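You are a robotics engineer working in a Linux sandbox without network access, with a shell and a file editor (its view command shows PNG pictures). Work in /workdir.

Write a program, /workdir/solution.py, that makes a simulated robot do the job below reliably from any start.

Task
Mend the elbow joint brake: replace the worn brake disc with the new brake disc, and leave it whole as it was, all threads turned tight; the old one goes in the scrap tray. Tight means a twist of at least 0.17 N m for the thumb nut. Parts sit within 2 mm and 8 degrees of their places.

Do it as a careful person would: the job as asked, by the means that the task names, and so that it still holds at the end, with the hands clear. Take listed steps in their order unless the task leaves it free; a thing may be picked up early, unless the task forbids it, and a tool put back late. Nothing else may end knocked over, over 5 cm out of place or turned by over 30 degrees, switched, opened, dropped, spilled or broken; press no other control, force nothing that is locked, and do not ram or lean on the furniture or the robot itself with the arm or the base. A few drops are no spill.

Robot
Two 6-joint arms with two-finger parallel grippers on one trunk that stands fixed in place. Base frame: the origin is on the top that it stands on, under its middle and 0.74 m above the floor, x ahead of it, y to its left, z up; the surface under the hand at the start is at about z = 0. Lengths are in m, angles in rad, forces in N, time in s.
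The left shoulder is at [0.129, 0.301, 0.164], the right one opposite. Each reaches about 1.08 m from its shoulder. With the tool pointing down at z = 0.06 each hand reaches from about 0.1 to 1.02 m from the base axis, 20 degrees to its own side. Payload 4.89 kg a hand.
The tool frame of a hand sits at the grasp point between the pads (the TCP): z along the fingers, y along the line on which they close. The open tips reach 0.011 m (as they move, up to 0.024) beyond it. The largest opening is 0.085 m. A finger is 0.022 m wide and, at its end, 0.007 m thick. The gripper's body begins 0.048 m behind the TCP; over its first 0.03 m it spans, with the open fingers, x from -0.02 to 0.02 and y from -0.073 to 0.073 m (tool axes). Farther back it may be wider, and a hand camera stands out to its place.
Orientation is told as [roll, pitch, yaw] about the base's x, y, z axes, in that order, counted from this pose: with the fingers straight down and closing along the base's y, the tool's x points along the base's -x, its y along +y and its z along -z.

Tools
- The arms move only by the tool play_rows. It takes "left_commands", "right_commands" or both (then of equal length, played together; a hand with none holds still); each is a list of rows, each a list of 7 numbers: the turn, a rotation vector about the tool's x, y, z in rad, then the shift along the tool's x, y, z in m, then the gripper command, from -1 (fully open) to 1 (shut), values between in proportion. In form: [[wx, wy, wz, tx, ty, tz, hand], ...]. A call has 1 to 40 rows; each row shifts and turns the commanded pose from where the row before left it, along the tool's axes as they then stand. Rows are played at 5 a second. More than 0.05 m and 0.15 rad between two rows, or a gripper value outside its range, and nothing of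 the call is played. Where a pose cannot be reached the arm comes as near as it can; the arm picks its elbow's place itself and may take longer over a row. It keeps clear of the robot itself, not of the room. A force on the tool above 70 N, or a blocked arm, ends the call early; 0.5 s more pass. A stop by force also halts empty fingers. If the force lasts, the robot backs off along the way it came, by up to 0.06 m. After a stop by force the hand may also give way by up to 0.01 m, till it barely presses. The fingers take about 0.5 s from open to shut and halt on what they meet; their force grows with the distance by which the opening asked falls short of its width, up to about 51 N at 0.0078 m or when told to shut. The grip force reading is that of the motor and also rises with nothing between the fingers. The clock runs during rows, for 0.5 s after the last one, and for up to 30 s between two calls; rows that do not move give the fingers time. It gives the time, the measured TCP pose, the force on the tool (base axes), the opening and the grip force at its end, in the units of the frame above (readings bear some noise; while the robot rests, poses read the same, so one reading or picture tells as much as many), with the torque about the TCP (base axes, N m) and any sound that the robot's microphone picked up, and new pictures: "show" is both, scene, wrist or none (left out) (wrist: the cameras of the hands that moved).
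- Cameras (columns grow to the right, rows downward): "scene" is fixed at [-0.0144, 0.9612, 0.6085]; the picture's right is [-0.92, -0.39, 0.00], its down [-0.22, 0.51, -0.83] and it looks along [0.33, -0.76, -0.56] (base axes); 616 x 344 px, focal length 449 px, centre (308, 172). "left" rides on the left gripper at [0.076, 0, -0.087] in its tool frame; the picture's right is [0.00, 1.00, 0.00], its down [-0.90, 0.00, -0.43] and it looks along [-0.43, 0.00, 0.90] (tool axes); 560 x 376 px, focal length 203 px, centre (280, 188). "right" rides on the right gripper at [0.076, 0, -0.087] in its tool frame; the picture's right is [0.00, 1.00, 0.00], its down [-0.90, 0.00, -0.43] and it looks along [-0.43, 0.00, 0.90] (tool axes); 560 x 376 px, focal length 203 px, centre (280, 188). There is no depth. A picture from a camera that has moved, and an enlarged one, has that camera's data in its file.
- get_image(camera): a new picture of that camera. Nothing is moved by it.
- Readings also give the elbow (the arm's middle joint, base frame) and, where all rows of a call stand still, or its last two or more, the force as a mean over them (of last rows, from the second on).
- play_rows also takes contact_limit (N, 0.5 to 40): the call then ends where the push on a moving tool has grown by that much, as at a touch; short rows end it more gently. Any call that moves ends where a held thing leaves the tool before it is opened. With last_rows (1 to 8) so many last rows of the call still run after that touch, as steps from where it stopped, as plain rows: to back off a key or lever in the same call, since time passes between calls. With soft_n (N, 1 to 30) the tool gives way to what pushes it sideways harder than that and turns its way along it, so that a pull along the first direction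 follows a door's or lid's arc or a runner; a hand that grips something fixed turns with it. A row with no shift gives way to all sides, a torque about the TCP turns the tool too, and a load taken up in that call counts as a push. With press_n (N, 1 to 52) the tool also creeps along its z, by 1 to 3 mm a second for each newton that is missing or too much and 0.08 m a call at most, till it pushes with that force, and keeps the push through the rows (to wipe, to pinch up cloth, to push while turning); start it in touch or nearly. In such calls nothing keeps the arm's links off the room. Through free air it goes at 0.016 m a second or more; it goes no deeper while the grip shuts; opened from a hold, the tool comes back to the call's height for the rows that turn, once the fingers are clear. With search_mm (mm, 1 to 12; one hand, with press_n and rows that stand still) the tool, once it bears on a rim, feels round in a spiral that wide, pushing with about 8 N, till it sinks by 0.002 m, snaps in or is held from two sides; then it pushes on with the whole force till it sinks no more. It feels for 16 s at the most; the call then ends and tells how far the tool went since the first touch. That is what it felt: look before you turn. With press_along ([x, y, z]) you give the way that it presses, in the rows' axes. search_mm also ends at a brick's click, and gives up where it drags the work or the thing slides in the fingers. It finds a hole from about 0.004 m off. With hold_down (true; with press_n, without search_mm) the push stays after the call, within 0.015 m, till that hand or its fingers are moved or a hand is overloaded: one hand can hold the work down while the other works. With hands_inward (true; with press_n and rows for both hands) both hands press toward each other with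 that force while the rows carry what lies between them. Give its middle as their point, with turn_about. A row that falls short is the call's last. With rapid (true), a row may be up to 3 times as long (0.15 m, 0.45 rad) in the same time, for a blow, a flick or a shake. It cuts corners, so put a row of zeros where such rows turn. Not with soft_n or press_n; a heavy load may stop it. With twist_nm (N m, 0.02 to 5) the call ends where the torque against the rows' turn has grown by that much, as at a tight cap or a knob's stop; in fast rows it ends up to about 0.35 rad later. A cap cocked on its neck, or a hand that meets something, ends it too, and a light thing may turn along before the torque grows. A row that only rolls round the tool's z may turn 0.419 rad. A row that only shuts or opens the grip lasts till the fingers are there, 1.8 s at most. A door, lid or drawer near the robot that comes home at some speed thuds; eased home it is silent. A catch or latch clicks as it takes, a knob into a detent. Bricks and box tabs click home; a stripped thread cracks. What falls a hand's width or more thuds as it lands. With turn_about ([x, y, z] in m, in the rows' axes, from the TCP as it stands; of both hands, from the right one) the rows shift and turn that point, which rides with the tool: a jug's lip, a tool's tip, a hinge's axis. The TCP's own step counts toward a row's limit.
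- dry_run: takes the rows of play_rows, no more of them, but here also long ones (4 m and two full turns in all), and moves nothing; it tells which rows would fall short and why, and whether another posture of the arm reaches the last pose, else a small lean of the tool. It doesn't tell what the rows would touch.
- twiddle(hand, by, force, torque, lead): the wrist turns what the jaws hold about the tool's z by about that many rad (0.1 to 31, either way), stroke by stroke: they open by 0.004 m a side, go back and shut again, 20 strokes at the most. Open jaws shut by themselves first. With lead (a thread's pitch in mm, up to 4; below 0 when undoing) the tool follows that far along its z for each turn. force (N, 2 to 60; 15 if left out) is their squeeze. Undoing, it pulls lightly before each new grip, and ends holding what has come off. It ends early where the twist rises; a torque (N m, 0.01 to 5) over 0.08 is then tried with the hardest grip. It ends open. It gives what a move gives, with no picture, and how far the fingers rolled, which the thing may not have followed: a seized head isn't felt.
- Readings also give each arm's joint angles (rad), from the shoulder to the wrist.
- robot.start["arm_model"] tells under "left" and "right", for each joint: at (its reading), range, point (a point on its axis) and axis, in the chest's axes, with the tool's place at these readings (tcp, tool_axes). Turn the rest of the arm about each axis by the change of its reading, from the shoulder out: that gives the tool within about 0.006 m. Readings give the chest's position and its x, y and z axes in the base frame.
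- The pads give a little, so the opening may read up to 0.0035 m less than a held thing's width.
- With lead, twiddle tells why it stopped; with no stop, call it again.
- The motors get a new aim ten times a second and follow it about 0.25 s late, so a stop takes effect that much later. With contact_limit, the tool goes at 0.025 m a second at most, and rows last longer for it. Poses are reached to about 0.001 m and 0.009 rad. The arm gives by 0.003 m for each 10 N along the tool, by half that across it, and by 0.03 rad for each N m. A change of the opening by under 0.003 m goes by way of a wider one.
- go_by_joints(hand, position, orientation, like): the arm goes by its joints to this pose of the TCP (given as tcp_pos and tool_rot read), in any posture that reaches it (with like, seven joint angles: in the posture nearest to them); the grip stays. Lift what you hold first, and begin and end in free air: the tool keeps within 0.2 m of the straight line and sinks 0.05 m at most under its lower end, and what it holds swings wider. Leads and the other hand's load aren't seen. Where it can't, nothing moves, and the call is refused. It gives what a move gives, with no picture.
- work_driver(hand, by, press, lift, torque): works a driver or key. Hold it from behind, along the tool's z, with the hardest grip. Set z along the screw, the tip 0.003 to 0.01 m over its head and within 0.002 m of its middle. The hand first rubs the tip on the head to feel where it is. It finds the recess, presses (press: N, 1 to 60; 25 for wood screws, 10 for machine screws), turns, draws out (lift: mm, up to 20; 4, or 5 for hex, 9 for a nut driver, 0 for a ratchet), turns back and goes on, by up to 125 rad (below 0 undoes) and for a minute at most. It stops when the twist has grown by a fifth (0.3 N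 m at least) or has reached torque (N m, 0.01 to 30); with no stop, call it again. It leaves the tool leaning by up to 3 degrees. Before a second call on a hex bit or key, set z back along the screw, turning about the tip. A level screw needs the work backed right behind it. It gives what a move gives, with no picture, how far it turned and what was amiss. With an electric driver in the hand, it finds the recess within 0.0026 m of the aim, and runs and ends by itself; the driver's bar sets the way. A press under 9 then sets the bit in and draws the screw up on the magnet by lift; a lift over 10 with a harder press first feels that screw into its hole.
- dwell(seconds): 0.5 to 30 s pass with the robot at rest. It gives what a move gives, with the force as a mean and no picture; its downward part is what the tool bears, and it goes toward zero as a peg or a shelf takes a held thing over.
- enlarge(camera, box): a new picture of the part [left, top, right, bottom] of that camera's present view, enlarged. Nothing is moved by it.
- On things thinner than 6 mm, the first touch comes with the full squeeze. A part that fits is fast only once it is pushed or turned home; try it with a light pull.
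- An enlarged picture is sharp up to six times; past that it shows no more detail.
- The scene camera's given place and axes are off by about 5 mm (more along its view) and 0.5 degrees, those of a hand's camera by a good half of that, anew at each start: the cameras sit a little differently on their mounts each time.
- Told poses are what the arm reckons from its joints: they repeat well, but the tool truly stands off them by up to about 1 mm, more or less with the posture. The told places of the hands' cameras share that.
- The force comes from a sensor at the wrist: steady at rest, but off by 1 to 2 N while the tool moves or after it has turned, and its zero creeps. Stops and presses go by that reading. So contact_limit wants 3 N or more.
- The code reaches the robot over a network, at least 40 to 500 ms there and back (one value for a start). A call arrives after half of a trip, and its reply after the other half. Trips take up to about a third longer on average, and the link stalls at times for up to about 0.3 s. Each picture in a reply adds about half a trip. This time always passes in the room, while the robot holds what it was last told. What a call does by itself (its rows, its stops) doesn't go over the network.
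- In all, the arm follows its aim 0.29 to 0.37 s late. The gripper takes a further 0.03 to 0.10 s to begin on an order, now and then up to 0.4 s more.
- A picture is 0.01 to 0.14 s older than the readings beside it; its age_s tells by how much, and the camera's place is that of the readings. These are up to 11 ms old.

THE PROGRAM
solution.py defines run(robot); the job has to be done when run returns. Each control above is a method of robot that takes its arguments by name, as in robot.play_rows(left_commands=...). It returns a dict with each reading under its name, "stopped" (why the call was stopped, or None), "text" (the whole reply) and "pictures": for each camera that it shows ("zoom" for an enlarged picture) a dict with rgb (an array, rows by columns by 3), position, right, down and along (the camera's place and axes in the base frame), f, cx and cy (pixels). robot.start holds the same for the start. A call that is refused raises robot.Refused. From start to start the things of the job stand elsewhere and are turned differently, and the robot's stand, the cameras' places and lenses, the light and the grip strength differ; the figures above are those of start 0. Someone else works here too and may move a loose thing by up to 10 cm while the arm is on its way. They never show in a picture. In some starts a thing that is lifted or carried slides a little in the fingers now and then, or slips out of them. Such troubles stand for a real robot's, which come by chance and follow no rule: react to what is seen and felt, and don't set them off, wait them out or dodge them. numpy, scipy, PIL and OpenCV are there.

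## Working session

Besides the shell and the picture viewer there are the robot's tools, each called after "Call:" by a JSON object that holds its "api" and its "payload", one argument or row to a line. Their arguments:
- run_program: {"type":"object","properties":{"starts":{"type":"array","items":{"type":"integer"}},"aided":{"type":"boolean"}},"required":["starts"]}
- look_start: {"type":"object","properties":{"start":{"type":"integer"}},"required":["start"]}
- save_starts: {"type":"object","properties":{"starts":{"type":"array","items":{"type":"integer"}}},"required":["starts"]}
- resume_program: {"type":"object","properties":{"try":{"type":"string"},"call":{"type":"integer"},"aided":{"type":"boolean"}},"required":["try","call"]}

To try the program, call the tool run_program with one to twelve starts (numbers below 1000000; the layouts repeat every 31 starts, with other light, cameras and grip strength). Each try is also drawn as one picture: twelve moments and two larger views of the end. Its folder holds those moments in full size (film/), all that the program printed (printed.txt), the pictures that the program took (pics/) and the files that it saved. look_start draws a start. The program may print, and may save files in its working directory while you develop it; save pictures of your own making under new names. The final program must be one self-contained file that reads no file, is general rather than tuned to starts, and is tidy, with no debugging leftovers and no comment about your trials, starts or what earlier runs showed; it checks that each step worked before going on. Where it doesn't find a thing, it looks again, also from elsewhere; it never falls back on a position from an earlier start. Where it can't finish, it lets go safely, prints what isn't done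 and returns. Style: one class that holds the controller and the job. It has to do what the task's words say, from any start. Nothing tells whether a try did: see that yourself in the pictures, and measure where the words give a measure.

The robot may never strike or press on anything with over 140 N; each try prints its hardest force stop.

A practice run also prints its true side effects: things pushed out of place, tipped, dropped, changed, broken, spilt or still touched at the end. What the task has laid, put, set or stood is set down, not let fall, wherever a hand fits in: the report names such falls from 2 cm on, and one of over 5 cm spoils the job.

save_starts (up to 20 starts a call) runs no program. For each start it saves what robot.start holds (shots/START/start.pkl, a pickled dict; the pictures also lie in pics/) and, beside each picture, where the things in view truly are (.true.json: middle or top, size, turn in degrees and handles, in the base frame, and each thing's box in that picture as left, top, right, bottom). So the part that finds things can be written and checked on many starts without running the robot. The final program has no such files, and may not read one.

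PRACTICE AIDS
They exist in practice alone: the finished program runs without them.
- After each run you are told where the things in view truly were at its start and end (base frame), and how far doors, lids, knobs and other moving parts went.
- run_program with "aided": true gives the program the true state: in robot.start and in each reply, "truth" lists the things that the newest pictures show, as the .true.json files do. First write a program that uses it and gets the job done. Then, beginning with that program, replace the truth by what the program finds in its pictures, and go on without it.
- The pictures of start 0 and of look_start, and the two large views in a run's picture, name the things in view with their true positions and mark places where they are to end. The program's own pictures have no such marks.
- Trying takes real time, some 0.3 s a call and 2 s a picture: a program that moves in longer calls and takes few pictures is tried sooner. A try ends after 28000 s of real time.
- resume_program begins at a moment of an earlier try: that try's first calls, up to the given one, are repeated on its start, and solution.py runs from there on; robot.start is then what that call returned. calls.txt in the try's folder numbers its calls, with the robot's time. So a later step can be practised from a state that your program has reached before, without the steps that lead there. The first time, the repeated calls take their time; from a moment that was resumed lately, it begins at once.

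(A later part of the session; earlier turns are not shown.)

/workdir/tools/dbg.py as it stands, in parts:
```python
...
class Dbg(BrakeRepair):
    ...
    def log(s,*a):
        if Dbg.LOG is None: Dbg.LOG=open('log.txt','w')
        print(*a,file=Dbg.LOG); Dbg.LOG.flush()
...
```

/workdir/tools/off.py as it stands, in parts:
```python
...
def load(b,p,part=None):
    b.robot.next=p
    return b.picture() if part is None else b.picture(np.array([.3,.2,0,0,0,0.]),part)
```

Call:
{"api": "run_program", "payload": {
  "starts": [1,3,5,8,13,17],
  "aided": true
}}

```text
start 1: the program ran to its end; ended at 943 s after 462 calls; force stops 0; side effects: none; picture: runs/021_start1/film.png
truly, at the start (base frame, m): new brake disc middle [0.187, 0.177, 0.008], turned -172.0 degrees; joint cover middle [0.323, 0.225, 0.083], turned -90.0 degrees; scrap top [0.3, 0.395, 0.004], turned -79.0 degrees; legend plate middle [0.358, -0.06, 0.018], turned -90.0 degrees; leaflet middle [0.521, 0.381, 0.133], turned -94.0 degrees; cable gland middle [0.356, -0.152, 0.01], turned -75.0 degrees; scrap tray middle [0.3, 0.395, 0.011], turned -79.0 degrees; green contact block middle [0.263, -0.115, 0.022], turned -90.0 degrees; red contact block middle [0.263, -0.16, 0.022], turned -90.0 degrees
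truly, at the end (base frame, m): new brake disc middle [0.323, 0.225, 0.058], turned -151.0 degrees; joint cover middle [0.323, 0.225, 0.083], turned -90.0 degrees; worn brake disc middle [0.3, 0.394, 0.012], turned -116.0 degrees; scrap top [0.3, 0.395, 0.004], turned -79.0 degrees; legend plate middle [0.358, -0.06, 0.018], turned -90.0 degrees; cable gland middle [0.356, -0.152, 0.01], turned -75.0 degrees; red contact block middle [0.263, -0.07, 0.022], turned -90.0 degrees; green contact block middle [0.263, -0.115, 0.022], turned -90.0 degrees; red contact block middle [0.263, -0.16, 0.022], turned -90.0 degrees; leaflet middle [0.622, -0.315, 0.133], turned -90.0 degrees
fasten: the second thumb nut does not go on its stud

start 3: the program ran to its end; ended at 877 s after 461 calls; force stops 0; side effects: none; picture: runs/021_start3/film.png
truly, at the start (base frame, m): new brake disc middle [0.397, 0.372, 0.008], turned -172.0 degrees; joint cover middle [0.323, 0.225, 0.083], turned -90.0 degrees; scrap top [0.331, 0.51, 0.004], turned -122.0 degrees; scrap tray middle [0.331, 0.51, 0.011], turned -122.0 degrees; leaflet middle [0.611, 0.412, 0.133], turned -94.0 degrees; legend plate middle [0.358, -0.06, 0.018], turned -90.0 degrees; red contact block middle [0.263, -0.07, 0.022], turned -90.0 degrees; green contact block middle [0.263, -0.115, 0.022], turned -90.0 degrees; cable gland middle [0.356, -0.152, 0.01], turned -75.0 degrees; red contact block middle [0.263, -0.16, 0.022], turned -90.0 degrees
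truly, at the end (base frame, m): new brake disc middle [0.323, 0.225, 0.058], turned -90.0 degrees; joint cover middle [0.323, 0.225, 0.083], turned -90.0 degrees; worn brake disc middle [0.331, 0.505, 0.012], turned 45.0 degrees; scrap top [0.331, 0.51, 0.004], turned -122.0 degrees; legend plate middle [0.358, -0.06, 0.018], turned -90.0 degrees; cable gland middle [0.356, -0.152, 0.01], turned -75.0 degrees; red contact block middle [0.263, -0.07, 0.022], turned -90.0 degrees; green contact block middle [0.263, -0.115, 0.022], turned -90.0 degrees; red contact block middle [0.263, -0.16, 0.022], turned -90.0 degrees; leaflet middle [0.622, -0.315, 0.133], turned -90.0 degrees

start 5: the program ran to its end; ended at 729 s after 405 calls; force stops 0; side effects: none; picture: runs/021_start5/film.png
truly, at the start (base frame, m): new brake disc middle [0.105, 0.146, 0.008], turned 75.0 degrees; joint cover middle [0.273, 0.175, 0.083], turned -90.0 degrees; scrap top [0.231, 0.427, 0.004], turned -106.0 degrees; leaflet middle [0.538, 0.364, 0.133], turned -83.0 degrees; scrap tray middle [0.231, 0.427, 0.011], turned -106.0 degrees; legend plate middle [0.308, -0.11, 0.018], turned -90.0 degrees; red contact block middle [0.213, -0.12, 0.022], turned -90.0 degrees; cable gland middle [0.306, -0.202, 0.01], turned -75.0 degrees; green contact block middle [0.213, -0.165, 0.022], turned -90.0 degrees
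truly, at the end (base frame, m): new brake disc middle [0.105, 0.146, 0.008], turned 75.0 degrees; joint cover middle [0.274, 0.175, 0.083], turned -86.0 degrees; scrap top [0.231, 0.427, 0.004], turned -106.0 degrees; legend plate middle [0.308, -0.11, 0.018], turned -90.0 degrees; cable gland middle [0.306, -0.202, 0.01], turned -75.0 degrees; red contact block middle [0.213, -0.12, 0.022], turned -90.0 degrees; green contact block middle [0.213, -0.165, 0.022], turned -90.0 degrees; red contact block middle [0.213, -0.21, 0.022], turned -90.0 degrees; leaflet middle [0.572, -0.365, 0.133], turned -90.0 degrees
remove: the cover slipped out of the fingers
remove: the cover is not to be seen
remove: the cover is not to be seen
remove: the cover is not to be seen
Stopped: the cover is not to be seen. Not done: take off the cover; find the brake; take off the first thumb nut; take off the second thumb nut; take off the magnet; put the worn disc in the scrap tray; find the shaft; fit the new disc; fit the magnet; screw on the first thumb nut; screw on the second thumb nut; fit the cover

start 8: the program ran to its end; ended at 788 s after 461 calls; force stops 0; side effects: none; picture: runs/021_start8/film.png
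truly, at the start (base frame, m): new brake disc middle [0.067, 0.22, 0.008], turned -53.0 degrees; joint cover middle [0.273, 0.275, 0.083], turned -90.0 degrees; scrap top [0.272, 0.562, 0.004], turned -63.0 degrees; leaflet middle [0.477, 0.412, 0.133], turned -85.0 degrees; scrap tray middle [0.272, 0.562, 0.011], turned -63.0 degrees; legend plate middle [0.308, -0.01, 0.018], turned -90.0 degrees; leaflet middle [0.572, -0.265, 0.133], turned -90.0 degrees; cable gland middle [0.306, -0.102, 0.01], turned -75.0 degrees
truly, at the end (base frame, m): joint cover middle [0.273, 0.275, 0.083], turned -90.0 degrees; worn brake disc middle [0.271, 0.563, 0.012], turned 65.0 degrees; scrap top [0.272, 0.562, 0.004], turned -63.0 degrees; legend plate middle [0.308, -0.01, 0.018], turned -90.0 degrees; cable gland middle [0.306, -0.102, 0.01], turned -75.0 degrees; leaflet middle [0.572, -0.265, 0.133], turned -90.0 degrees; green contact block middle [0.213, -0.065, 0.022], turned -90.0 degrees; red contact block middle [0.213, -0.11, 0.022], turned -90.0 degrees; red contact block middle [0.213, -0.02, 0.022], turned -90.0 degrees

start 13: the program ran to its end; ended at 1468 s after 803 calls; force stops 0; side effects: none; picture: runs/021_start13/film.png
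truly, at the start (base frame, m): new brake disc middle [0.272, 0.408, 0.008], turned 5.0 degrees; joint cover middle [0.323, 0.225, 0.083], turned -90.0 degrees; scrap top [0.357, 0.524, 0.004], turned -88.0 degrees; scrap tray middle [0.357, 0.524, 0.011], turned -88.0 degrees; legend plate middle [0.358, -0.06, 0.018], turned -90.0 degrees; red contact block middle [0.263, -0.07, 0.022], turned -90.0 degrees; green contact block middle [0.263, -0.115, 0.022], turned -90.0 degrees; cable gland middle [0.356, -0.152, 0.01], turned -75.0 degrees; leaflet middle [0.626, 0.269, 0.133], turned -93.0 degrees; red contact block middle [0.263, -0.16, 0.022], turned -90.0 degrees
truly, at the end (base frame, m): new brake disc middle [0.323, 0.225, 0.058], turned 30.0 degrees; joint cover middle [0.323, 0.225, 0.083], turned -90.0 degrees; worn brake disc middle [0.357, 0.524, 0.012], turned 74.0 degrees; scrap top [0.357, 0.524, 0.004], turned -88.0 degrees; legend plate middle [0.358, -0.06, 0.018], turned -90.0 degrees; cable gland middle [0.356, -0.152, 0.01], turned -75.0 degrees; red contact block middle [0.263, -0.07, 0.022], turned -90.0 degrees; green contact block middle [0.263, -0.115, 0.022], turned -90.0 degrees; red contact block middle [0.263, -0.16, 0.022], turned -90.0 degrees; leaflet middle [0.622, -0.315, 0.133], turned -90.0 degrees
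remove: the second thumb nut slipped out of the fingers
scrap: the worn disc slipped out of the fingers
mount: the magnet is not where it was expected

start 17: the program ran to its end; ended at 794 s after 473 calls; force stops 0; side effects: none; picture: runs/021_start17/film.png
truly, at the start (base frame, m): new brake disc middle [0.215, 0.422, 0.008], turned -165.0 degrees; joint cover middle [0.273, 0.275, 0.083], turned -90.0 degrees; scrap top [0.235, 0.584, 0.004], turned -111.0 degrees; leaflet middle [0.478, 0.392, 0.133], turned -98.0 degrees; scrap tray middle [0.235, 0.584, 0.011], turned -111.0 degrees; legend plate middle [0.308, -0.01, 0.018], turned -90.0 degrees; cable gland middle [0.306, -0.102, 0.01], turned -75.0 degrees; red contact block middle [0.213, -0.02, 0.022], turned -90.0 degrees; green contact block middle [0.213, -0.065, 0.022], turned -90.0 degrees; red contact block middle [0.213, -0.11, 0.022], turned -90.0 degrees; leaflet middle [0.572, -0.265, 0.133], turned -90.0 degrees
truly, at the end (base frame, m): new brake disc middle [0.215, 0.422, 0.008], turned -165.0 degrees; brake magnet middle [0.133, 0.016, 0.012], turned -72.0 degrees; thumb nut middle [0.273, 0.155, 0.008], turned -98.0 degrees; thumb nut middle [0.213, 0.155, 0.008], turned -133.0 degrees; joint cover middle [0.113, 0.195, 0.039], turned -77.0 degrees; worn brake disc middle [0.235, 0.586, 0.012], turned 83.0 degrees; scrap top [0.235, 0.584, 0.004], turned -111.0 degrees; legend plate middle [0.308, -0.01, 0.018], turned -90.0 degrees; cable gland middle [0.306, -0.102, 0.01], turned -75.0 degrees; leaflet middle [0.572, -0.265, 0.133], turned -90.0 degrees; green contact block middle [0.213, -0.065, 0.022], turned -90.0 degrees; red contact block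 middle [0.213, -0.11, 0.022], turned -90.0 degrees; red contact block middle [0.213, -0.02, 0.022], turned -90.0 degrees
scrap: the left arm fell short of its pose: out of reach
scrap: the left arm fell short of its pose: out of reach
scrap: the left arm fell short of its pose: out of reach
scrap: the worn disc is not to be seen
Stopped: the worn disc is not to be seen. Not done: put the worn disc in the scrap tray; find the shaft; fit the new disc; fit the magnet; screw on the first thumb nut; screw on the second thumb nut; fit the cover
```

```bash
cd /workdir && ls runs | tail -8; for s in 5; do grep -vE "FIT .* calibrate" runs/021_start$s/log.txt | cut -c1-230 | sed -n 14,60p; done
```

```text
019_start1
020_start0
021_start1
021_start13
021_start17
021_start3
021_start5
021_start8
STEP remove ['cover'] call 26
 28 t40 r grasp/travel n15  p=273.6,175.1,165.8 r=-0.002,0.001,1.046 F=0,2,-1 Tz=-0.02 w=59.9
 29 t41 r go_down/settle n1  p=273.6,175.0,160.7 r=-0.002,0.001,1.047 F=1,2,-1 Tz=-0.02 w=59.9
 30 t43 r grasp/go_down n8 conta=6 p=273.7,175.5,130.2 r=-0.002,0.001,1.047 F=0,-1,0 Tz=0.01 w=59.9
 31 t45 r close_on/set_fingers n1  p=273.4,175.7,130.7 r=0.001,0.002,1.049 F=-3,2,0 Tz=0.0 w=35.3
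 32 t48 r remove/lift n16 conta=30 p=273.8,175.2,168.5 r=0.001,0.002,1.049 F=-0,1,-0 Tz=-0.01 w=0.0 heard: pop stopped in row 12 the held thing left the tool
MISHAP call 32 the cover slipped out of the fingers
 33 t49 r _run_code/set_fingers n1  p=273.8,175.1,168.5 r=0.001,0.002,1.049 F=-0,1,-0 Tz=0.01 w=12.0
 35 t50 r find_lying/travel n2  p=273.5,174.3,194.7 r=0.004,-0.000,1.012 F=-0,0,-0 Tz=0.0 w=85.1
 38 t54 r find_lying/travel n15  p=273.5,174.6,194.5 r=-0.000,-0.002,3.115 F=1,2,-1 Tz=-0.04 w=85.1
 41 t61 r find_lying/travel n29  p=273.5,174.8,194.4 r=-0.002,-0.001,-1.087 F=-2,-4,2 Tz=0.05 w=85.1
 44 t65 r find_lying/travel n15  p=263.6,206.8,195.1 r=-0.000,-0.004,1.052 F=-0,-0,-0 Tz=-0.01 w=85.1
 47 t69 r find_lying/travel n15  p=263.5,206.9,194.6 r=0.002,0.002,-3.131 F=1,2,-1 Tz=-0.04 w=85.1
 50 t76 r find_lying/travel n29  p=263.5,206.6,194.3 r=0.000,0.000,-1.054 F=-3,-4,2 Tz=0.05 w=85.1
   ANY 45 cover from [271.0, 178.0, 29.0] mid [274.2, 175.1, 82.8] tilt 0 share 0.74 3.7s TRUE [0.274, 0.175, 0.083] y-86.0 t0 [0.044, 0.122]
 53 t83 r find_lying/travel n14  p=295.8,134.6,194.7 r=-0.004,0.001,0.944 F=-0,1,1 Tz=-0.02 w=85.1
 56 t87 r find_lying/travel n15  p=295.1,134.3,194.2 r=-0.000,-0.004,3.047 F=2,2,-1 Tz=-0.02 w=85.1
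 59 t94 r find_lying/travel n29  p=295.3,134.6,194.3 r=-0.003,0.001,-1.159 F=-2,-4,2 Tz=0.04 w=85.1
   ANY 54 cover from [273.0, 142.0, 2.0] mid [273.6, 138.0, 36.4] tilt 92 share 0.19 3.5s TRUE [0.274, 0.175, 0.083] y-86.0 t0 [0.044, 0.122]
 62 t102 r find_lying/travel n16  p=215.1,143.1,194.9 r=0.004,-0.000,1.066 F=0,0,0 Tz=-0.01 w=85.1
 65 t106 r find_lying/travel n15  p=215.1,143.2,194.5 r=0.003,0.002,-3.110 F=1,2,-1 Tz=-0.02 w=85.1
 68 t112 r find_lying/travel n29  p=215.0,143.3,194.7 r=0.002,0.001,-1.035 F=-3,-4,2 Tz=0.04 w=85.1
   ANY 63 cover from [245.0, 152.0, 17.0] mid [246.0, 151.8, 37.9] tilt 97 share 0.34 3.6s TRUE [0.274, 0.175, 0.083] y-86.0 t0 [0.044, 0.122]
 71 t120 r find_lying/travel n18  p=299.2,19.9,320.2 r=0.005,0.002,1.562 F=0,2,-0 Tz=-0.03 w=85.1
 74 t123 r find_lying/travel n11  p=379.6,179.1,300.8 r=-0.005,-0.002,3.131 F=1,2,-1 Tz=-0.04 w=85.1
 77 t126 r find_lying/travel n11  p=270.6,309.5,271.3 r=-0.004,-0.005,1.562 F=0,1,-0 Tz=-0.02 w=85.1
 80 t130 r find_lying/travel n11  p=170.4,250.6,320.6 r=-0.004,-0.002,-0.003 F=-1,-1,1 Tz=0.02 w=85.1
 83 t132 r find_lying/travel n9  p=200.8,299.9,280.2 r=-0.005,-0.002,-1.201 F=-2,-4,2 Tz=0.05 w=85.1
 86 t136 r find_lying/travel n16  p=255.6,218.6,196.1 r=-0.003,-0.001,1.071 F=0,0,-0 Tz=-0.01 w=85.1
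 89 t140 r find_lying/travel n15  p=255.4,218.7,196.6 r=0.000,-0.002,-3.115 F=1,2,-1 Tz=-0.03 w=85.1
 92 t147 r find_lying/travel n29  p=255.4,218.6,195.9 r=-0.002,-0.001,-1.033 F=-3,-4,2 Tz=0.06 w=85.1
   ANY 87 cover from [261.0, 202.0, 26.0] mid [250.9, 184.4, 66.3] tilt 89 share 0.36 3.7s TRUE [0.274, 0.175, 0.083] y-86.0 t0 [0.044, 0.122]
 95 t155 r find_lying/travel n14  p=307.6,141.7,196.4 r=-0.000,-0.004,0.937 F=-0,0,0 Tz=-0.01 w=85.1
 98 t158 r find_lying/travel n15  p=307.5,141.9,195.9 r=0.002,0.002,3.032 F=0,3,-1 Tz=-0.04 w=85.1
 101 t165 r find_lying/travel n29  p=307.6,141.8,195.9 r=0.000,0.000,-1.166 F=-3,-4,2 Tz=0.05 w=85.1
   ANY 96 cover from [295.0, 146.0, -4.0] mid [302.3, 159.7, 32.4] tilt 100 share 0.27 4.7s TRUE [0.274, 0.175, 0.083] y-86.0 t0 [0.044, 0.122]
 104 t174 r find_lying/travel n16  p=227.5,143.9,195.9 r=0.001,-0.005,1.051 F=0,0,-0 Tz=-0.01 w=85.1
 107 t178 r find_lying/travel n15  p=226.9,144.7,195.8 r=-0.000,0.004,-3.133 F=1,2,-1 Tz=-0.05 w=85.1
 110 t185 r find_lying/travel n29  p=227.2,144.8,195.8 r=-0.002,0.003,-1.058 F=-3,-4,3 Tz=0.04 w=85.1
   ANY 105 cover from [251.0, 152.0, 23.0] mid [246.4, 170.9, 51.3] tilt 94 share 0.31 3.8s TRUE [0.274, 0.175, 0.083] y-86.0 t0 [0.044, 0.122]
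 113 t192 r find_lying/travel n12  p=419.4,97.8,362.0 r=0.006,-0.001,0.595 F=-1,0,-0 Tz=-0.01 w=85.1
 116 t196 r find_lying/travel n16  p=239.7,119.8,361.4 r=0.002,-0.001,2.793 F=1,2,-1 Tz=-0.05 w=85.1
 119 t198 r find_lying/travel n5  p=360.8,258.5,301.6 r=0.001,-0.002,2.192 F=0,1,-1 Tz=-0.03 w=85.1
 122 t201 r find_lying/travel n9  p=283.6,172.1,196.9 r=0.005,0.002,0.990 F=-0,1,-0 Tz=-0.01 w=85.1
 125 t204 r find_lying/travel n15  p=283.7,172.1,196.3 r=0.002,0.003,3.091 F=1,3,-1 Tz=-0.05 w=85.1
 128 t211 r find_lying/travel n29  p=284.0,172.2,196.9 r=-0.001,0.002,-1.108 F=-2,-4,2 Tz=0.05 w=85.1
   ANY 123 cover from [275.0, 178.0, 42.0] mid [274.0, 175.0, 82.9] tilt 0 share 0.76 3.7s TRUE [0.274, 0.175, 0.083] y-86.0 t0 [0.044, 0.122]
```

```bash
cd /workdir && grep -n -B12 -A6 "MISHAP" runs/021_start17/log.txt | cut -c1-260 | head -110
```

```text
188-   unreachable [0.233, 0.579, 0.043, 0.191, -0.06, 2.839]
189- 210 t380 r withdraw/travel n19  p=393.9,-75.2,349.5 r=-0.003,-0.002,0.520 F=0,-1,-3 Tz=-0.07 w=85.3
190- 211 t386 l grasp/use n23  p=327.5,503.2,379.7 r=0.000,0.000,0.794 F=1,-1,-2 Tz=-0.01 w=85.3
191- 213 t390 l grasp/travel n17  p=272.2,275.3,133.5 r=0.003,0.003,-1.573 F=-1,3,4 Tz=0.04 w=46.4
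192- 214 t392 l grasp/travel n4 conta=8 p=272.4,275.4,117.7 r=0.002,0.003,-1.573 F=-0,-0,0 Tz=0.01 w=46.4
193- 215 t393 l go_down/settle n1  p=272.8,275.5,112.9 r=0.002,0.003,-1.573 F=0,-0,0 Tz=-0.01 w=46.4
194- 216 t395 l grasp/go_down n8 conta=6 p=272.6,275.6,82.4 r=0.002,0.003,-1.573 F=0,0,0 Tz=0.0 w=46.4
195- 217 t397 l close_on/set_fingers n1  p=272.9,275.6,82.5 r=0.002,0.002,-1.573 F=-0,0,0 Tz=-0.01 w=28.1
196- 218 t401 l scrap/lift n14 conta=30 p=272.2,275.5,137.8 r=0.002,0.002,-1.573 F=0,-0,-1 Tz=0.0 w=28.1
197- 220 t406 l set_down/travel n21  p=234.1,586.0,138.1 r=0.000,0.000,1.344 F=3,-4,-9 Tz=-0.06 w=28.1
198- 221 t411 l set_down/travel n23 conta=8 p=234.1,586.6,48.9 r=0.000,0.000,1.344 F=-0,0,0 Tz=0.02 w=28.1
199- 222 t413 l scrap/set_down n7 conta=4 p=234.2,586.4,37.4 r=0.000,0.000,1.344 F=0,-0,-0 Tz=-0.01 w=28.1 left hand out of reach, approached as far as the arm can: row 5 (row 5: the arm would meet the robot's body; short by 0.003 m and 0.0 rad)
200:MISHAP call 222 the left arm fell short of its pose: out of reach
201-   unreachable [0.293, 0.376, 0.033, 0.002, -0.001, -1.952]
202- 225 t421 l set_down/travel n31  p=333.4,135.2,138.6 r=-0.004,0.001,1.890 F=1,-0,-2 Tz=-0.01 w=28.1
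203- 226 t426 l set_down/travel n24 conta=8 p=333.6,134.8,45.1 r=-0.004,0.001,1.890 F=0,-0,0 Tz=-0.01 w=28.1
204- 227 t428 l park/set_down n6 conta=4 p=333.9,134.6,32.6 r=-0.004,0.001,1.890 F=-0,0,0 Tz=0.01 w=28.1 stopped in row 5 
205- 228 t429 l release/set_fingers n1  p=333.9,134.6,32.5 r=-0.003,0.001,1.890 F=-0,0,-0 Tz=-0.01 w=45.5
206- 229 t431 l release/rise n3  p=333.2,134.5,68.1 r=-0.004,0.001,1.890 F=-0,0,-1 Tz=0.0 w=45.5
--
230- 263 t469 r withdraw/travel n7  p=394.0,-74.7,349.6 r=0.002,0.000,0.526 F=0,-2,-3 Tz=-0.05 w=85.3
231- 264 t474 l grasp/use n23  p=326.0,501.1,380.8 r=0.007,0.000,0.796 F=-1,2,2 Tz=0.01 w=45.5
232- 266 t478 l grasp/travel n12  p=332.3,133.7,132.8 r=0.007,0.000,1.889 F=-0,0,-1 Tz=0.01 w=45.5
233- 267 t482 l grasp/travel n17 conta=8 p=332.3,134.3,68.2 r=0.003,0.001,1.888 F=0,-0,0 Tz=-0.01 w=45.5
234- 268 t483 l go_down/settle n1  p=332.4,134.0,63.2 r=0.003,0.001,1.888 F=0,-0,0 Tz=0.0 w=45.5
235- 269 t484 l go_down/settle n1  p=333.3,134.8,63.1 r=0.003,0.001,1.888 F=-0,-1,-0 Tz=0.0 w=45.5
236- 270 t487 l grasp/go_down n8 conta=6 p=333.1,135.2,33.5 r=0.003,0.001,1.888 F=0,0,0 Tz=0.0 w=45.5
237- 271 t488 l close_on/set_fingers n1  p=333.1,135.2,33.6 r=0.003,0.001,1.888 F=0,0,1 Tz=-0.01 w=28.1
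238- 272 t490 l scrap/lift n4 conta=30 p=333.4,135.0,45.4 r=0.003,0.001,1.888 F=0,0,-1 Tz=0.0 w=28.1
239- 274 t497 l set_down/travel n30  p=233.4,585.4,139.9 r=0.000,0.000,-0.223 F=-1,3,5 Tz=0.04 w=28.1
240- 275 t502 l set_down/travel n23 conta=8 p=232.9,585.8,50.0 r=0.000,0.000,-0.223 F=-0,0,-0 Tz=0.01 w=28.1
241- 276 t504 l scrap/set_down n7 conta=4 p=233.1,586.1,39.1 r=0.000,0.000,-0.223 F=0,-0,-0 Tz=0.0 w=28.1 left hand out of reach, approached as far as the arm can: row 5 (row 5: the arm would meet the robot's body; short by 0.003 m and 0.0 rad)
242:MISHAP call 276 the left arm fell short of its pose: out of reach
243-   unreachable [0.293, 0.374, 0.034, -0.003, 0.001, -1.952]
244- 279 t511 l set_down/travel n30  p=332.4,134.8,137.7 r=0.009,0.001,1.894 F=2,-3,-6 Tz=-0.04 w=28.1
245- 280 t517 l set_down/travel n24 conta=8 p=332.7,135.3,43.7 r=0.009,0.001,1.894 F=-0,-0,-0 Tz=0.01 w=28.1
246- 281 t518 l park/set_down n6 conta=4 p=332.2,135.4,34.7 r=0.009,0.001,1.894 F=0,0,1 Tz=0.0 w=28.1 stopped in row 5 
247- 282 t520 l release/set_fingers n1  p=332.2,135.4,34.7 r=0.009,0.001,1.894 F=0,0,0 Tz=0.0 w=45.5
248- 283 t521 l release/rise n3  p=332.4,135.7,69.8 r=0.007,0.000,1.894 F=-0,-0,-1 Tz=-0.01 w=46.1
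--
271-   FIT 316 find_standing worn disc [332.0, 134.9, 0.0] [0.0, 0.0, -67.1] d=[0.2, 0.0, 0.0] share 0.68 TRUE [0.332, 0.135, 0.008] y113.0 t0 [0.0, 0.016]
272- 317 t560 r withdraw/travel n7  p=394.1,-75.0,349.6 r=0.002,0.001,0.524 F=1,-1,-4 Tz=-0.06 w=85.3
273- 318 t565 l grasp/use n23  p=327.1,503.3,377.6 r=0.000,0.000,0.792 F=-1,2,3 Tz=0.0 w=45.5
274- 320 t568 l grasp/travel n12  p=331.6,135.6,132.2 r=-0.002,-0.001,1.970 F=0,-0,-0 Tz=-0.03 w=45.5
275- 321 t573 l grasp/travel n17 conta=8 p=331.9,135.1,68.1 r=-0.005,-0.002,1.970 F=0,-0,0 Tz=0.02 w=45.5
276- 322 t574 l go_down/settle n1  p=331.9,135.1,62.9 r=-0.005,-0.002,1.970 F=-0,-0,-0 Tz=0.0 w=45.5
277- 323 t576 l grasp/go_down n8 conta=6 p=332.1,134.9,32.9 r=-0.005,-0.002,1.970 F=0,0,0 Tz=0.01 w=45.5
278- 324 t578 l close_on/set_fingers n1  p=332.0,134.9,32.9 r=-0.005,-0.002,1.970 F=-0,0,0 Tz=0.0 w=28.1
279- 325 t580 l scrap/lift n4 conta=30 p=331.9,135.3,44.6 r=-0.005,-0.002,1.970 F=0,-0,-0 Tz=-0.02 w=28.1
280- 327 t587 l set_down/travel n30  p=235.3,585.1,136.5 r=-0.003,0.001,2.908 F=1,-0,-2 Tz=-0.02 w=28.1
281- 328 t592 l set_down/travel n23 conta=8 p=234.8,585.5,47.0 r=-0.003,0.001,2.910 F=-0,0,-0 Tz=0.01 w=28.1
282- 329 t594 l scrap/set_down n7 conta=4 p=235.1,585.8,36.8 r=-0.003,0.001,2.910 F=-0,0,-0 Tz=0.0 w=28.1 left hand out of reach, approached as far as the arm can: row 4 (row 4: the arm would meet the robot's body; short by 0.003 m and 0.0 rad)
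283:MISHAP call 329 the left arm fell short of its pose: out of reach
284-   unreachable [0.293, 0.375, 0.033, 0.005, -0.002, -1.952]
285- 332 t601 l set_down/travel n31  p=333.8,134.9,138.8 r=-0.008,-0.005,1.897 F=-0,1,0 Tz=0.02 w=28.1
286- 333 t607 l set_down/travel n24 conta=8 p=334.1,134.7,45.2 r=-0.008,-0.005,1.899 F=-0,-0,0 Tz=0.01 w=28.1
287- 334 t609 l park/set_down n7 conta=4 p=334.5,134.8,33.1 r=-0.008,-0.005,1.897 F=0,0,1 Tz=-0.01 w=28.1 stopped in row 6 
288- 335 t610 l release/set_fingers n1  p=334.5,134.8,33.0 r=-0.008,-0.005,1.899 F=-0,0,-0 Tz=0.0 w=45.5
289- 336 t612 l release/rise n3  p=333.7,134.5,68.4 r=-0.009,-0.006,1.899 F=0,0,-1 Tz=-0.02 w=45.5
--
366-   unreachable [0.063, 0.372, 0.17, 0.0, 0.0, 1.398]
367-   unreachable [0.063, 0.372, 0.17, 0.0, 0.0, 3.498]
368-   unreachable [0.063, 0.372, 0.17, 0.0, 0.0, -0.702]
369- 459 t782 r find_lying/travel n11  p=417.7,99.3,358.3 r=0.003,-0.001,0.601 F=0,0,-4 Tz=-0.06 w=85.3
370- 462 t787 r find_lying/travel n16  p=238.6,119.0,357.5 r=-0.005,-0.006,2.795 F=-0,2,1 Tz=-0.01 w=85.3
371- 465 t789 r find_lying/travel n5  p=358.2,259.1,297.3 r=-0.009,-0.000,2.201 F=-0,1,0 Tz=-0.01 w=85.3
372-   unreachable [0.109, 0.388, 0.17, 0.0, 0.0, 1.345]
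373-   unreachable [0.109, 0.388, 0.17, 0.0, 0.0, 3.445]
374-   unreachable [0.109, 0.388, 0.17, 0.0, 0.0, -0.755]
375-   unreachable [0.086, 0.435, 0.17, 0.0, 0.0, 1.384]
376-   unreachable [0.086, 0.435, 0.17, 0.0, 0.0, 3.484]
377-   unreachable [0.086, 0.435, 0.17, 0.0, 0.0, -0.716]
378:MISHAP call 472 the worn disc is not to be seen
379-STEP let_go [] call 472
380- 473 t794 r withdraw/travel n12  p=392.3,-76.1,348.9 r=-0.001,-0.002,0.518 F=1,0,-3 Tz=-0.08 w=85.3
```

```bash
cd /workdir && sed -n 290,366p runs/021_start17/log.txt | grep -v unreach | cut -c1-200; grep -c unreach runs/021_start17/log.txt
```

```text
 337 t616 l withdraw/travel n19  p=334.2,133.4,399.0 r=0.005,0.001,-0.460 F=-2,3,5 Tz=0.06 w=45.5
 338 t624 l use/withdraw n34  p=-312.9,670.2,400.6 r=0.002,-0.003,2.852 F=0,-0,-1 Tz=-0.02 w=45.5
 340 t626 r find_standing/travel n7  p=333.4,135.0,168.9 r=-0.008,0.004,0.901 F=0,-0,-3 Tz=-0.05 w=85.3
   FIT 342 find_standing worn disc [333.8, 134.2, 0.0] [0.0, 0.0, -71.4] d=[-0.8, -0.6, 0.0] share 0.69 TRUE [0.334, 0.134, 0.008] y109.0 t0 [0.0, 0.016]
 345 t632 r find_standing/travel n18  p=204.0,421.8,168.8 r=-0.000,0.001,-2.936 F=0,0,1 Tz=-0.01 w=85.3
   FIT 347 find_standing scrap tray [237.0, 580.0, 0.0] [0.0, 0.0, 68.4] d=[6.0, -3.8, 0.0] share 0.48 TRUE [0.235, 0.584, 0.011] y-111.0 t0 [0.0, 0.022]
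 350 t637 r find_standing/travel n13  p=299.1,19.7,319.0 r=0.002,0.002,1.576 F=0,1,-1 Tz=-0.03 w=85.3
   FIT 352 find_standing scrap tray [235.8, 583.9, 0.0] [0.0, 0.0, 68.2] d=[-1.2, -1.9, 0.0] share 0.33 
 354 t641 r find_standing/travel n11  p=378.5,181.2,298.8 r=-0.009,0.002,-3.138 F=-0,2,0 Tz=-0.01 w=85.3
   FIT 356 find_standing scrap tray [234.7, 586.0, 0.0] [0.0, 0.0, 68.4] d=[1.7, 0.2, 0.0] share 0.66 
 367 t647 r find_standing/travel n16  p=332.2,134.7,169.5 r=-0.003,0.005,0.896 F=0,-0,-2 Tz=-0.05 w=85.3
   FIT 369 find_standing worn disc [333.8, 134.3, 0.0] [0.0, 0.0, -71.1] d=[0.0, 0.1, 0.0] share 0.69 TRUE [0.334, 0.134, 0.008] y109.0 t0 [0.0, 0.016]
 370 t650 r withdraw/travel n7  p=393.7,-74.9,349.4 r=-0.001,-0.003,0.524 F=1,-0,-4 Tz=-0.07 w=85.3
 371 t656 l grasp/use n23  p=327.9,501.7,379.3 r=0.004,0.004,0.793 F=-1,1,2 Tz=0.02 w=45.5
 373 t659 l grasp/travel n12  p=333.5,133.9,132.3 r=0.005,-0.000,1.902 F=0,0,-1 Tz=0.01 w=45.5
 374 t663 l grasp/travel n17 conta=8 p=333.9,133.5,67.8 r=0.003,0.001,1.901 F=-0,-0,-0 Tz=0.01 w=45.5
 375 t664 l go_down/settle n1  p=334.0,133.5,62.7 r=0.003,0.001,1.901 F=-0,-0,0 Tz=0.02 w=45.5
 376 t666 l go_down/settle n1  p=333.6,134.4,63.5 r=0.003,0.001,1.901 F=0,-0,-0 Tz=-0.01 w=45.5
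 377 t668 l grasp/go_down n8 conta=6 p=333.6,134.5,33.5 r=0.003,0.001,1.901 F=-0,0,0 Tz=0.01 w=45.5
 378 t669 l close_on/set_fingers n1  p=333.6,134.5,33.5 r=0.003,0.001,1.901 F=-0,0,0 Tz=0.0 w=28.1
 379 t671 l scrap/lift n4 conta=30 p=333.8,134.3,45.4 r=0.003,0.001,1.901 F=0,-0,-1 Tz=-0.01 w=28.1
 381 t678 l set_down/travel n30  p=234.9,586.0,138.6 r=0.005,-0.001,1.346 F=0,0,0 Tz=0.01 w=27.5
 382 t683 l set_down/travel n23 conta=8 p=235.0,586.4,49.3 r=0.005,-0.001,1.346 F=-0,0,0 Tz=0.0 w=27.5
 383 t685 l scrap/set_down n7 conta=4 p=235.0,586.3,40.5 r=0.005,-0.001,1.346 F=0,0,1 Tz=0.01 w=27.5 left hand out of reach, approached as far as the arm can: row 5 (row 5: the arm would meet the robo
 384 t686 l release/set_fingers n1  p=235.0,586.2,40.4 r=0.005,-0.001,1.346 F=0,0,0 Tz=0.0 w=45.5
 385 t688 l release/rise n3  p=235.2,586.0,75.5 r=0.005,-0.001,1.346 F=-0,0,-0 Tz=-0.01 w=45.5
 386 t690 l withdraw/travel n8  p=263.4,612.7,399.1 r=-0.002,0.001,1.259 F=-0,0,-0 Tz=0.0 w=45.5
 387 t695 l use/withdraw n19  p=-313.4,671.7,400.4 r=0.002,-0.003,2.846 F=1,-1,-2 Tz=-0.01 w=45.5
 390 t700 r find_standing/travel n21  p=203.3,421.9,166.6 r=-0.004,-0.003,-2.935 F=-0,2,0 Tz=-0.01 w=85.3
   FIT 392 find_standing worn disc [118.4, 446.8, 4.0] [0.0, 0.0, -110.4] d=[-2.5, 4.7, 0.0] share 0.09 TRUE [0.235, 0.586, 0.012] y83.0 t0 [0.004, 0.02]
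   FIT 393 find_standing worn disc [59.4, 531.5, 4.0] [0.0, 0.0, -122.8] d=[0.4, 3.4, 0.0] share 0.16 TRUE [0.235, 0.586, 0.012] y83.0 t0 [0.004, 0.02]
   FIT 394 find_standing worn disc [87.7, 461.6, 4.0] [0.0, 0.0, -90.8] d=[4.8, -4.5, 0.0] share 0.15 TRUE [0.235, 0.586, 0.012] y83.0 t0 [0.004, 0.02]
 398 t703 r find_lying/travel n1  p=203.3,421.8,166.7 r=-0.002,-0.000,-2.936 F=-0,2,1 Tz=0.0 w=85.3
 402 t708 r find_lying/travel n15  p=135.0,233.6,167.3 r=0.001,-0.003,1.258 F=1,1,-2 Tz=-0.04 w=85.3
 405 t712 r find_lying/travel n15  p=135.0,233.7,167.3 r=-0.000,0.002,-2.931 F=-0,2,0 Tz=0.0 w=85.3
 408 t719 r find_lying/travel n29  p=135.0,233.7,167.1 r=-0.000,-0.004,-0.847 F=2,-3,-7 Tz=-0.12 w=85.3
   ANY 403 worn disc from [151.0, 222.0, -4.0] mid [159.8, 227.8, 3.6] tilt 48 share 0.17 3.1s TRUE [0.235, 0.586, 0.012] y83.0 t0 [0.004, 0.02]
 414 t728 r find_lying/travel n18  p=-182.9,252.4,166.8 r=0.001,-0.004,1.735 F=1,1,-1 Tz=-0.01 w=85.3
 417 t732 r find_lying/travel n15  p=-183.1,252.5,166.9 r=-0.001,-0.003,-2.450 F=-0,1,0 Tz=-0.01 w=85.3
 420 t739 r find_lying/travel n29  p=-183.3,252.4,166.7 r=-0.005,-0.000,-0.371 F=1,-2,-6 Tz=-0.1 w=85.3
 426 t744 r find_lying/travel n15  p=298.6,19.3,318.6 r=-0.004,-0.002,1.573 F=-1,2,-1 Tz=-0.03 w=85.3
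 429 t748 r find_lying/travel n11  p=378.2,179.8,297.8 r=-0.009,-0.003,-3.138 F=-0,1,0 Tz=-0.01 w=85.3
 432 t751 r find_lying/travel n11  p=268.4,309.4,267.4 r=-0.007,-0.002,1.567 F=0,1,-1 Tz=-0.02 w=85.3
 435 t755 r find_lying/travel n11  p=168.2,249.4,317.3 r=0.000,-0.002,0.000 F=2,-1,-5 Tz=-0.09 w=85.3
 438 t758 r find_lying/travel n9  p=198.3,298.8,276.9 r=-0.008,0.001,-1.202 F=1,-3,-7 Tz=-0.12 w=85.3
 444 t764 r find_lying/travel n17  p=151.6,216.6,167.5 r=0.001,-0.004,1.218 F=0,-0,-2 Tz=-0.04 w=85.3
 447 t768 r find_lying/travel n15  p=151.4,216.4,167.0 r=-0.001,-0.004,-2.964 F=-0,2,-0 Tz=0.0 w=85.3
 450 t775 r find_lying/travel n29  p=151.6,216.3,167.4 r=-0.004,-0.001,-0.882 F=2,-3,-8 Tz=-0.11 w=85.3
   ANY 445 worn disc from [153.0, 222.0, -4.0] mid [158.6, 215.9, 18.7] tilt 23 share 0.15 2.8s 
72
```

```bash
cd /workdir && grep -E "STEP|MISHAP|INHAND|ANY" runs/021_start13/log.txt | cut -c1-200; grep -B9 -A3 MISHAP runs/021_start1/log.txt | cut -c1-220
```

```text
STEP survey [] call 0
STEP measure_joint ['cover', ''] call 17
STEP remove ['cover'] call 26
STEP measure_joint ['brake', ''] call 38
STEP remove ['first thumb nut'] call 56
STEP remove ['second thumb nut'] call 116
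MISHAP call 169 the second thumb nut slipped out of the fingers
   ANY 182 second thumb nut from [543.0, 233.0, -4.0] mid [548.4, 233.2, 2.5] tilt 88 share 0.22 6.5s TRUE [0.374, 0.12, 0.012] y30.0 t90 [-0.005, 0.028]
   ANY 191 second thumb nut from [543.0, 217.0, -4.0] mid [537.5, 213.1, 11.1] tilt 83 share 0.22 7.1s TRUE [0.374, 0.12, 0.012] y30.0 t90 [-0.005, 0.028]
   ANY 200 second thumb nut from [543.0, 249.0, -1.0] mid [539.1, 244.4, 9.7] tilt 86 share 0.25 7.2s TRUE [0.374, 0.12, 0.012] y30.0 t90 [-0.005, 0.028]
   ANY 224 second thumb nut from [543.0, 219.0, -4.0] mid [538.6, 217.5, 11.8] tilt 102 share 0.25 7.7s TRUE [0.374, 0.12, 0.012] y30.0 t90 [-0.005, 0.028]
   ANY 233 second thumb nut from [561.0, 473.0, 17.0] mid [564.5, 467.5, 17.4] tilt 71 share 0.39 7.5s TRUE [0.374, 0.12, 0.012] y30.0 t90 [-0.005, 0.028]
   ANY 242 second thumb nut from [549.0, 443.0, -4.0] mid [544.1, 443.8, 8.8] tilt 73 share 0.44 7.3s TRUE [0.374, 0.12, 0.012] y30.0 t90 [-0.005, 0.028]
   ANY 251 second thumb nut from [551.0, 223.0, -4.0] mid [555.8, 217.0, 0.4] tilt 109 share 0.17 8.5s TRUE [0.374, 0.12, 0.012] y30.0 t90 [-0.005, 0.028]
   ANY 269 second thumb nut from [375.0, 119.0, -1.0] mid [373.8, 120.1, 9.7] tilt 90 share 0.48 8.0s TRUE [0.374, 0.12, 0.012] y30.0 t90 [-0.005, 0.028]
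   ANY 320 second thumb nut from [547.0, 219.0, 8.0] mid [551.5, 215.3, 15.3] tilt 83 share 0.44 8.4s TRUE [0.483, 0.285, 0.008] y4.0 t0 [0.0, 0.015]
   ANY 329 second thumb nut from [587.0, 227.0, 14.0] mid [583.2, 227.8, 17.9] tilt 78 share 0.32 9.1s TRUE [0.483, 0.285, 0.008] y4.0 t0 [0.0, 0.015]
   ANY 338 second thumb nut from [569.0, 237.0, -4.0] mid [565.4, 234.0, 1.8] tilt 83 share 0.38 8.2s TRUE [0.483, 0.285, 0.008] y4.0 t0 [0.0, 0.015]
   ANY 347 second thumb nut from [569.0, 391.0, -4.0] mid [564.2, 385.9, 8.0] tilt 74 share 0.35 8.4s TRUE [0.483, 0.285, 0.008] y4.0 t0 [0.0, 0.015]
   ANY 371 second thumb nut from [483.0, 285.0, -1.0] mid [483.1, 285.8, 7.1] tilt 2 share 0.58 7.3s TRUE [0.483, 0.285, 0.008] y4.0 t0 [0.0, 0.015]
STEP remove ['magnet'] call 377
STEP scrap [] call 390
MISHAP call 416 the worn disc slipped out of the fingers
   ANY 431 worn disc from [376.0, 359.0, -1.0] mid [376.2, 359.0, 7.6] tilt 1 share 0.54 2.8s TRUE [0.376, 0.358, 0.008] y-28.0 t0 [0.0, 0.016]
STEP measure_shaft [] call 489
STEP mount ['new disc'] call 492
   INHAND new disc was [-0.06, -0.0, -34.5] [-0.1, 0.2, -60.0] seen [0.8, -0.16, -34.75] [-0.1, -0.3, -60.0]
   INHAND new disc was [-0.06, -0.0, -34.5] [-0.1, 0.2, -60.0] seen [0.5, -0.17, -35.02] [-0.1, -0.0, -60.1]
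STEP mount ['magnet'] call 515
MISHAP call 523 the magnet is not where it was expected
   INHAND magnet was [0.86, 0.0, -27.3] [-0.0, 0.1, 28.9] seen [0.45, 0.68, -27.19] [-0.0, 0.6, 29.3]
   INHAND magnet was [0.86, 0.0, -27.3] [-0.0, 0.1, 28.9] seen [0.6, -0.18, -27.11] [-0.0, 0.5, 29.2]
STEP fasten ['first thumb nut'] call 546
   INHAND first thumb nut was [-0.5, 0.0, -26.6] [0.1, 0.2, -179.9] seen [-0.42, 0.45, -26.53] [0.1, 0.3, -179.9]
   INHAND first thumb nut was [-0.5, 0.0, -26.6] [0.1, 0.2, -179.9] seen [-1.07, 0.06, -26.68] [0.1, 0.2, -179.9]
STEP fasten ['second thumb nut'] call 621
   ANY 651 second thumb nut from [579.0, 230.0, 8.0] mid [583.3, 226.6, 9.2] tilt 74 share 0.18 9.7s TRUE [0.483, 0.285, 0.008] y4.0 t0 [0.0, 0.015]
   ANY 660 second thumb nut from [577.0, 230.0, -4.0] mid [571.9, 227.2, 14.7] tilt 105 share 0.26 9.0s TRUE [0.483, 0.285, 0.008] y4.0 t0 [0.0, 0.015]
   ANY 669 second thumb nut from [575.0, 228.0, -4.0] mid [569.5, 225.1, 13.0] tilt 83 share 0.37 7.4s TRUE [0.483, 0.285, 0.008] y4.0 t0 [0.0, 0.015]
   ANY 678 second thumb nut from [571.0, 388.0, 5.0] mid [565.6, 383.0, 3.1] tilt 76 share 0.39 7.7s TRUE [0.483, 0.285, 0.008] y4.0 t0 [0.0, 0.015]
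   ANY 702 second thumb nut from [483.0, 288.0, -4.0] mid [483.3, 286.1, 6.8] tilt 1 share 0.59 7.0s TRUE [0.483, 0.285, 0.008] y4.0 t0 [0.0, 0.015]
   INHAND second thumb nut was [-1.47, 0.0, -26.11] [-0.0, -0.2, -59.4] seen [-0.58, 0.3, -26.47] [-0.0, -0.6, -59.4]
   INHAND second thumb nut was [-1.47, 0.0, -26.11] [-0.0, -0.2, -59.4] seen [-1.66, -0.27, -27.44] [0.0, -0.6, -59.4]
STEP mount ['cover'] call 781
   INHAND cover was [0.1, 0.0, -85.8] [-0.0, 0.1, -60.2] seen [0.44, -0.01, -86.08] [-0.0, 0.1, -60.2]
   INHAND cover was [0.1, 0.0, -85.8] [-0.0, 0.1, -60.2] seen [0.21, -0.16, -86.1] [-0.0, 0.2, -60.2]
STEP let_go [] call 802
   FIT 353 see_in_hand second thumb nut [144.4, 106.6, -0.3] [0.1, -0.1, -92.3] d=[0.4, 0.6, -0.3] share 0.79 TRUE [0.144, 0.105, 0.008] y-81.0 t1 [0.0, 0.016]
   INHAND second thumb nut was [-0.22, 0.0, -26.2] [0.3, 0.2, -150.3] seen [0.51, 0.02, -26.47] [0.3, 0.0, -150.3]
 354 t720 r put_on/lift n4 conta=30 p=144.1,106.3,37.6 r=-0.000,-0.006,1.012 F=0,0,-2 Tz=-0.03 w=22.9
 355 t726 r put_on/travel n24  p=323.7,189.1,130.7 r=0.003,0.001,-2.522 F=-1,-3,0 Tz=-0.03 w=22.9
   FIT 356 see_in_hand second thumb nut [324.8, 189.0, 104.3] [0.1, -0.3, 65.2] d=[0.9, -0.3, -0.2] share 0.79 TRUE [0.325, 0.189, 0.112] y76.0 t1 [0.105, 0.12]
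   INHAND second thumb nut was [-0.22, 0.0, -26.2] [0.3, 0.2, -150.3] seen [-0.83, 0.76, -26.44] [0.3, 0.3, -150.3]
 357 t728 r put_on/settle n1  p=323.0,189.5,127.9 r=-0.004,0.008,-2.522 F=-0,-3,0 Tz=-0.02 w=22.9
 358 t730 r put_on/settle n1  p=323.2,189.4,128.4 r=-0.004,0.008,-2.522 F=-0,-3,0 Tz=-0.02 w=22.9
 359 t732 r fasten/put_on n7 conta=4 p=322.8,189.0,117.2 r=-0.004,0.008,-2.522 F=-0,-0,-1 Tz=0.01 w=22.9 stopped in row 5 
MISHAP call 359 the second thumb nut does not go on its stud
 361 t738 r set_down/travel n25  p=204.3,224.7,133.1 r=0.009,-0.005,0.370 F=0,5,-2 Tz=0.01 w=22.9
 362 t744 r set_down/travel n24 conta=8 p=204.7,225.2,39.1 r=0.009,-0.005,0.370 F=-1,-0,0 Tz=0.0 w=22.9
 363 t746 r park/set_down n7 conta=4 p=204.6,225.0,25.9 r=0.009,-0.005,0.370 F=0,1,1 Tz=-0.01 w=22.9 stopped in row 6 
```

```bash
cd /workdir && python - <<'EOF'
import pickle,re,numpy as np,glob
for d in sorted(glob.glob('runs/02[01]_*')):
    P=pickle.load(open(d+'/pics.pkl','rb'))
    L={}
    for l in open(d+'/log.txt'):
        m=re.match(r' (\d+) t\d+ .* p=(\S+) r=(\S+)',l)
        if m: L[int(m[1])]=np.array([float(x) for x in m[2].split(',')]+[float(x)*1000 for x in m[3].split(',')])
    out=[]
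    for p in P:
        if p['who']=='see_in_hand' and p['n']-1 in L:
            out.append(np.round(p['tool']*1000-L[p['n']-1],1))
    if out: print(d,np.abs(out).max(0), [round(p.get('age_s',0),2) for p in P[-3:]])
EOF
for s in 1 3 8 13; do grep -E "fasten/put_on|mount/put_on|mount n|INHAND" runs/021_start$s/log.txt | cut -c1-150 | awk '/INHAND/{l=$0;next}{print l; print}' | grep -A1 nut; done
```

```text
runs/020_start0 [0.  0.  0.  0.5 0.5 0. ] [0.04, 0.05, 0.02]
runs/021_start1 [0.  0.  0.  0.4 0.5 0. ] [0.04, 0.05, 0.03]
runs/021_start13 [0.  0.  0.  0.5 0.4 0. ] [0.03, 0.04, 0.02]
runs/021_start3 [0.  0.  0.  0.5 0.4 0. ] [0.04, 0.02, 0.05]
runs/021_start8 [0.  0.  0.  0.5 0.5 0. ] [0.11, 0.13, 0.1]
   INHAND first thumb nut was [0.29, -0.0, -26.6] [-0.1, 0.1, -149.8] seen [-0.23, 0.12, -27.23] [-0.1, -0.2, -149.8]
 284 t575 r fasten/put_on n7 conta=4 p=322.7,261.5,118.1 r=0.004,-0.005,-2.470 F=-0,-2,-0 Tz=-0.03 w=22.9 stopped in row 6 
   INHAND second thumb nut was [-0.22, 0.0, -26.2] [0.3, 0.2, -150.3] seen [-0.83, 0.76, -26.44] [0.3, 0.3, -150.3]
 359 t732 r fasten/put_on n7 conta=4 p=322.8,189.0,117.2 r=-0.004,0.008,-2.522 F=-0,-0,-1 Tz=0.01 w=22.9 stopped in row 5 
   INHAND second thumb nut was [-0.76, -0.0, -26.6] [0.1, -0.1, -149.7] seen [-1.69, 0.36, -26.44] [0.1, 0.5, -149.7]
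 382 t782 r fasten/put_on n7 conta=4 p=322.2,189.1,117.7 r=-0.001,0.002,-2.529 F=-1,-0,1 Tz=-0.01 w=22.9 stopped in row 6 
   INHAND first thumb nut was [0.24, -0.0, -27.2] [0.1, 0.2, 29.7] seen [1.1, 0.85, -26.98] [0.1, 0.5, 29.7]
 302 t574 r fasten/put_on n7 conta=4 p=322.9,189.8,115.5 r=-0.005,-0.001,-2.520 F=0,0,1 Tz=0.02 w=22.9 stopped in row 6 
   INHAND second thumb nut was [0.03, -0.0, -26.9] [-0.2, 0.0, 29.9] seen [0.42, 0.36, -29.74] [-0.2, 0.5, 29.9]
 379 t722 r fasten/put_on n7 conta=4 p=322.6,261.7,118.5 r=-0.002,-0.001,-2.459 F=0,0,1 Tz=0.0 w=22.9 stopped in row 6 
   INHAND first thumb nut was [0.44, 0.0, -26.4] [0.1, -0.1, 29.8] seen [0.86, -0.7, -27.6] [0.1, -0.2, 29.8]
 308 t522 r fasten/put_on n7 conta=4 p=272.1,239.8,114.7 r=0.001,0.001,-2.415 F=0,-0,1 Tz=0.0 w=22.7 stopped in row 6 
   INHAND second thumb nut was [-0.12, -0.0, -26.0] [-0.2, -0.1, 30.2] seen [0.71, -0.59, -25.66] [-0.2, 0.4, 30.2]
 382 t654 r fasten/put_on n7 conta=4 p=272.4,312.1,113.6 r=0.002,-0.002,-2.370 F=0,0,1 Tz=0.0 w=22.7 stopped in row 7 
   INHAND first thumb nut was [-0.5, 0.0, -26.6] [0.1, 0.2, -179.9] seen [-1.07, 0.06, -26.68] [0.1, 0.2, -179.9]
 563 t1029 r fasten/put_on n7 conta=4 p=322.3,260.3,114.8 r=0.003,-0.004,-2.468 F=-0,0,0 Tz=0.0 w=22.7 stopped in row 6 
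   INHAND second thumb nut was [-1.47, 0.0, -26.11] [-0.0, -0.2, -59.4] seen [-1.66, -0.27, -27.44] [0.0, -0.6, -59.4]
 723 t1332 r fasten/put_on n7 conta=4 p=321.5,187.8,113.8 r=0.004,0.000,-2.518 F=0,0,1 Tz=0.0 w=22.7 stopped in row 7 
```

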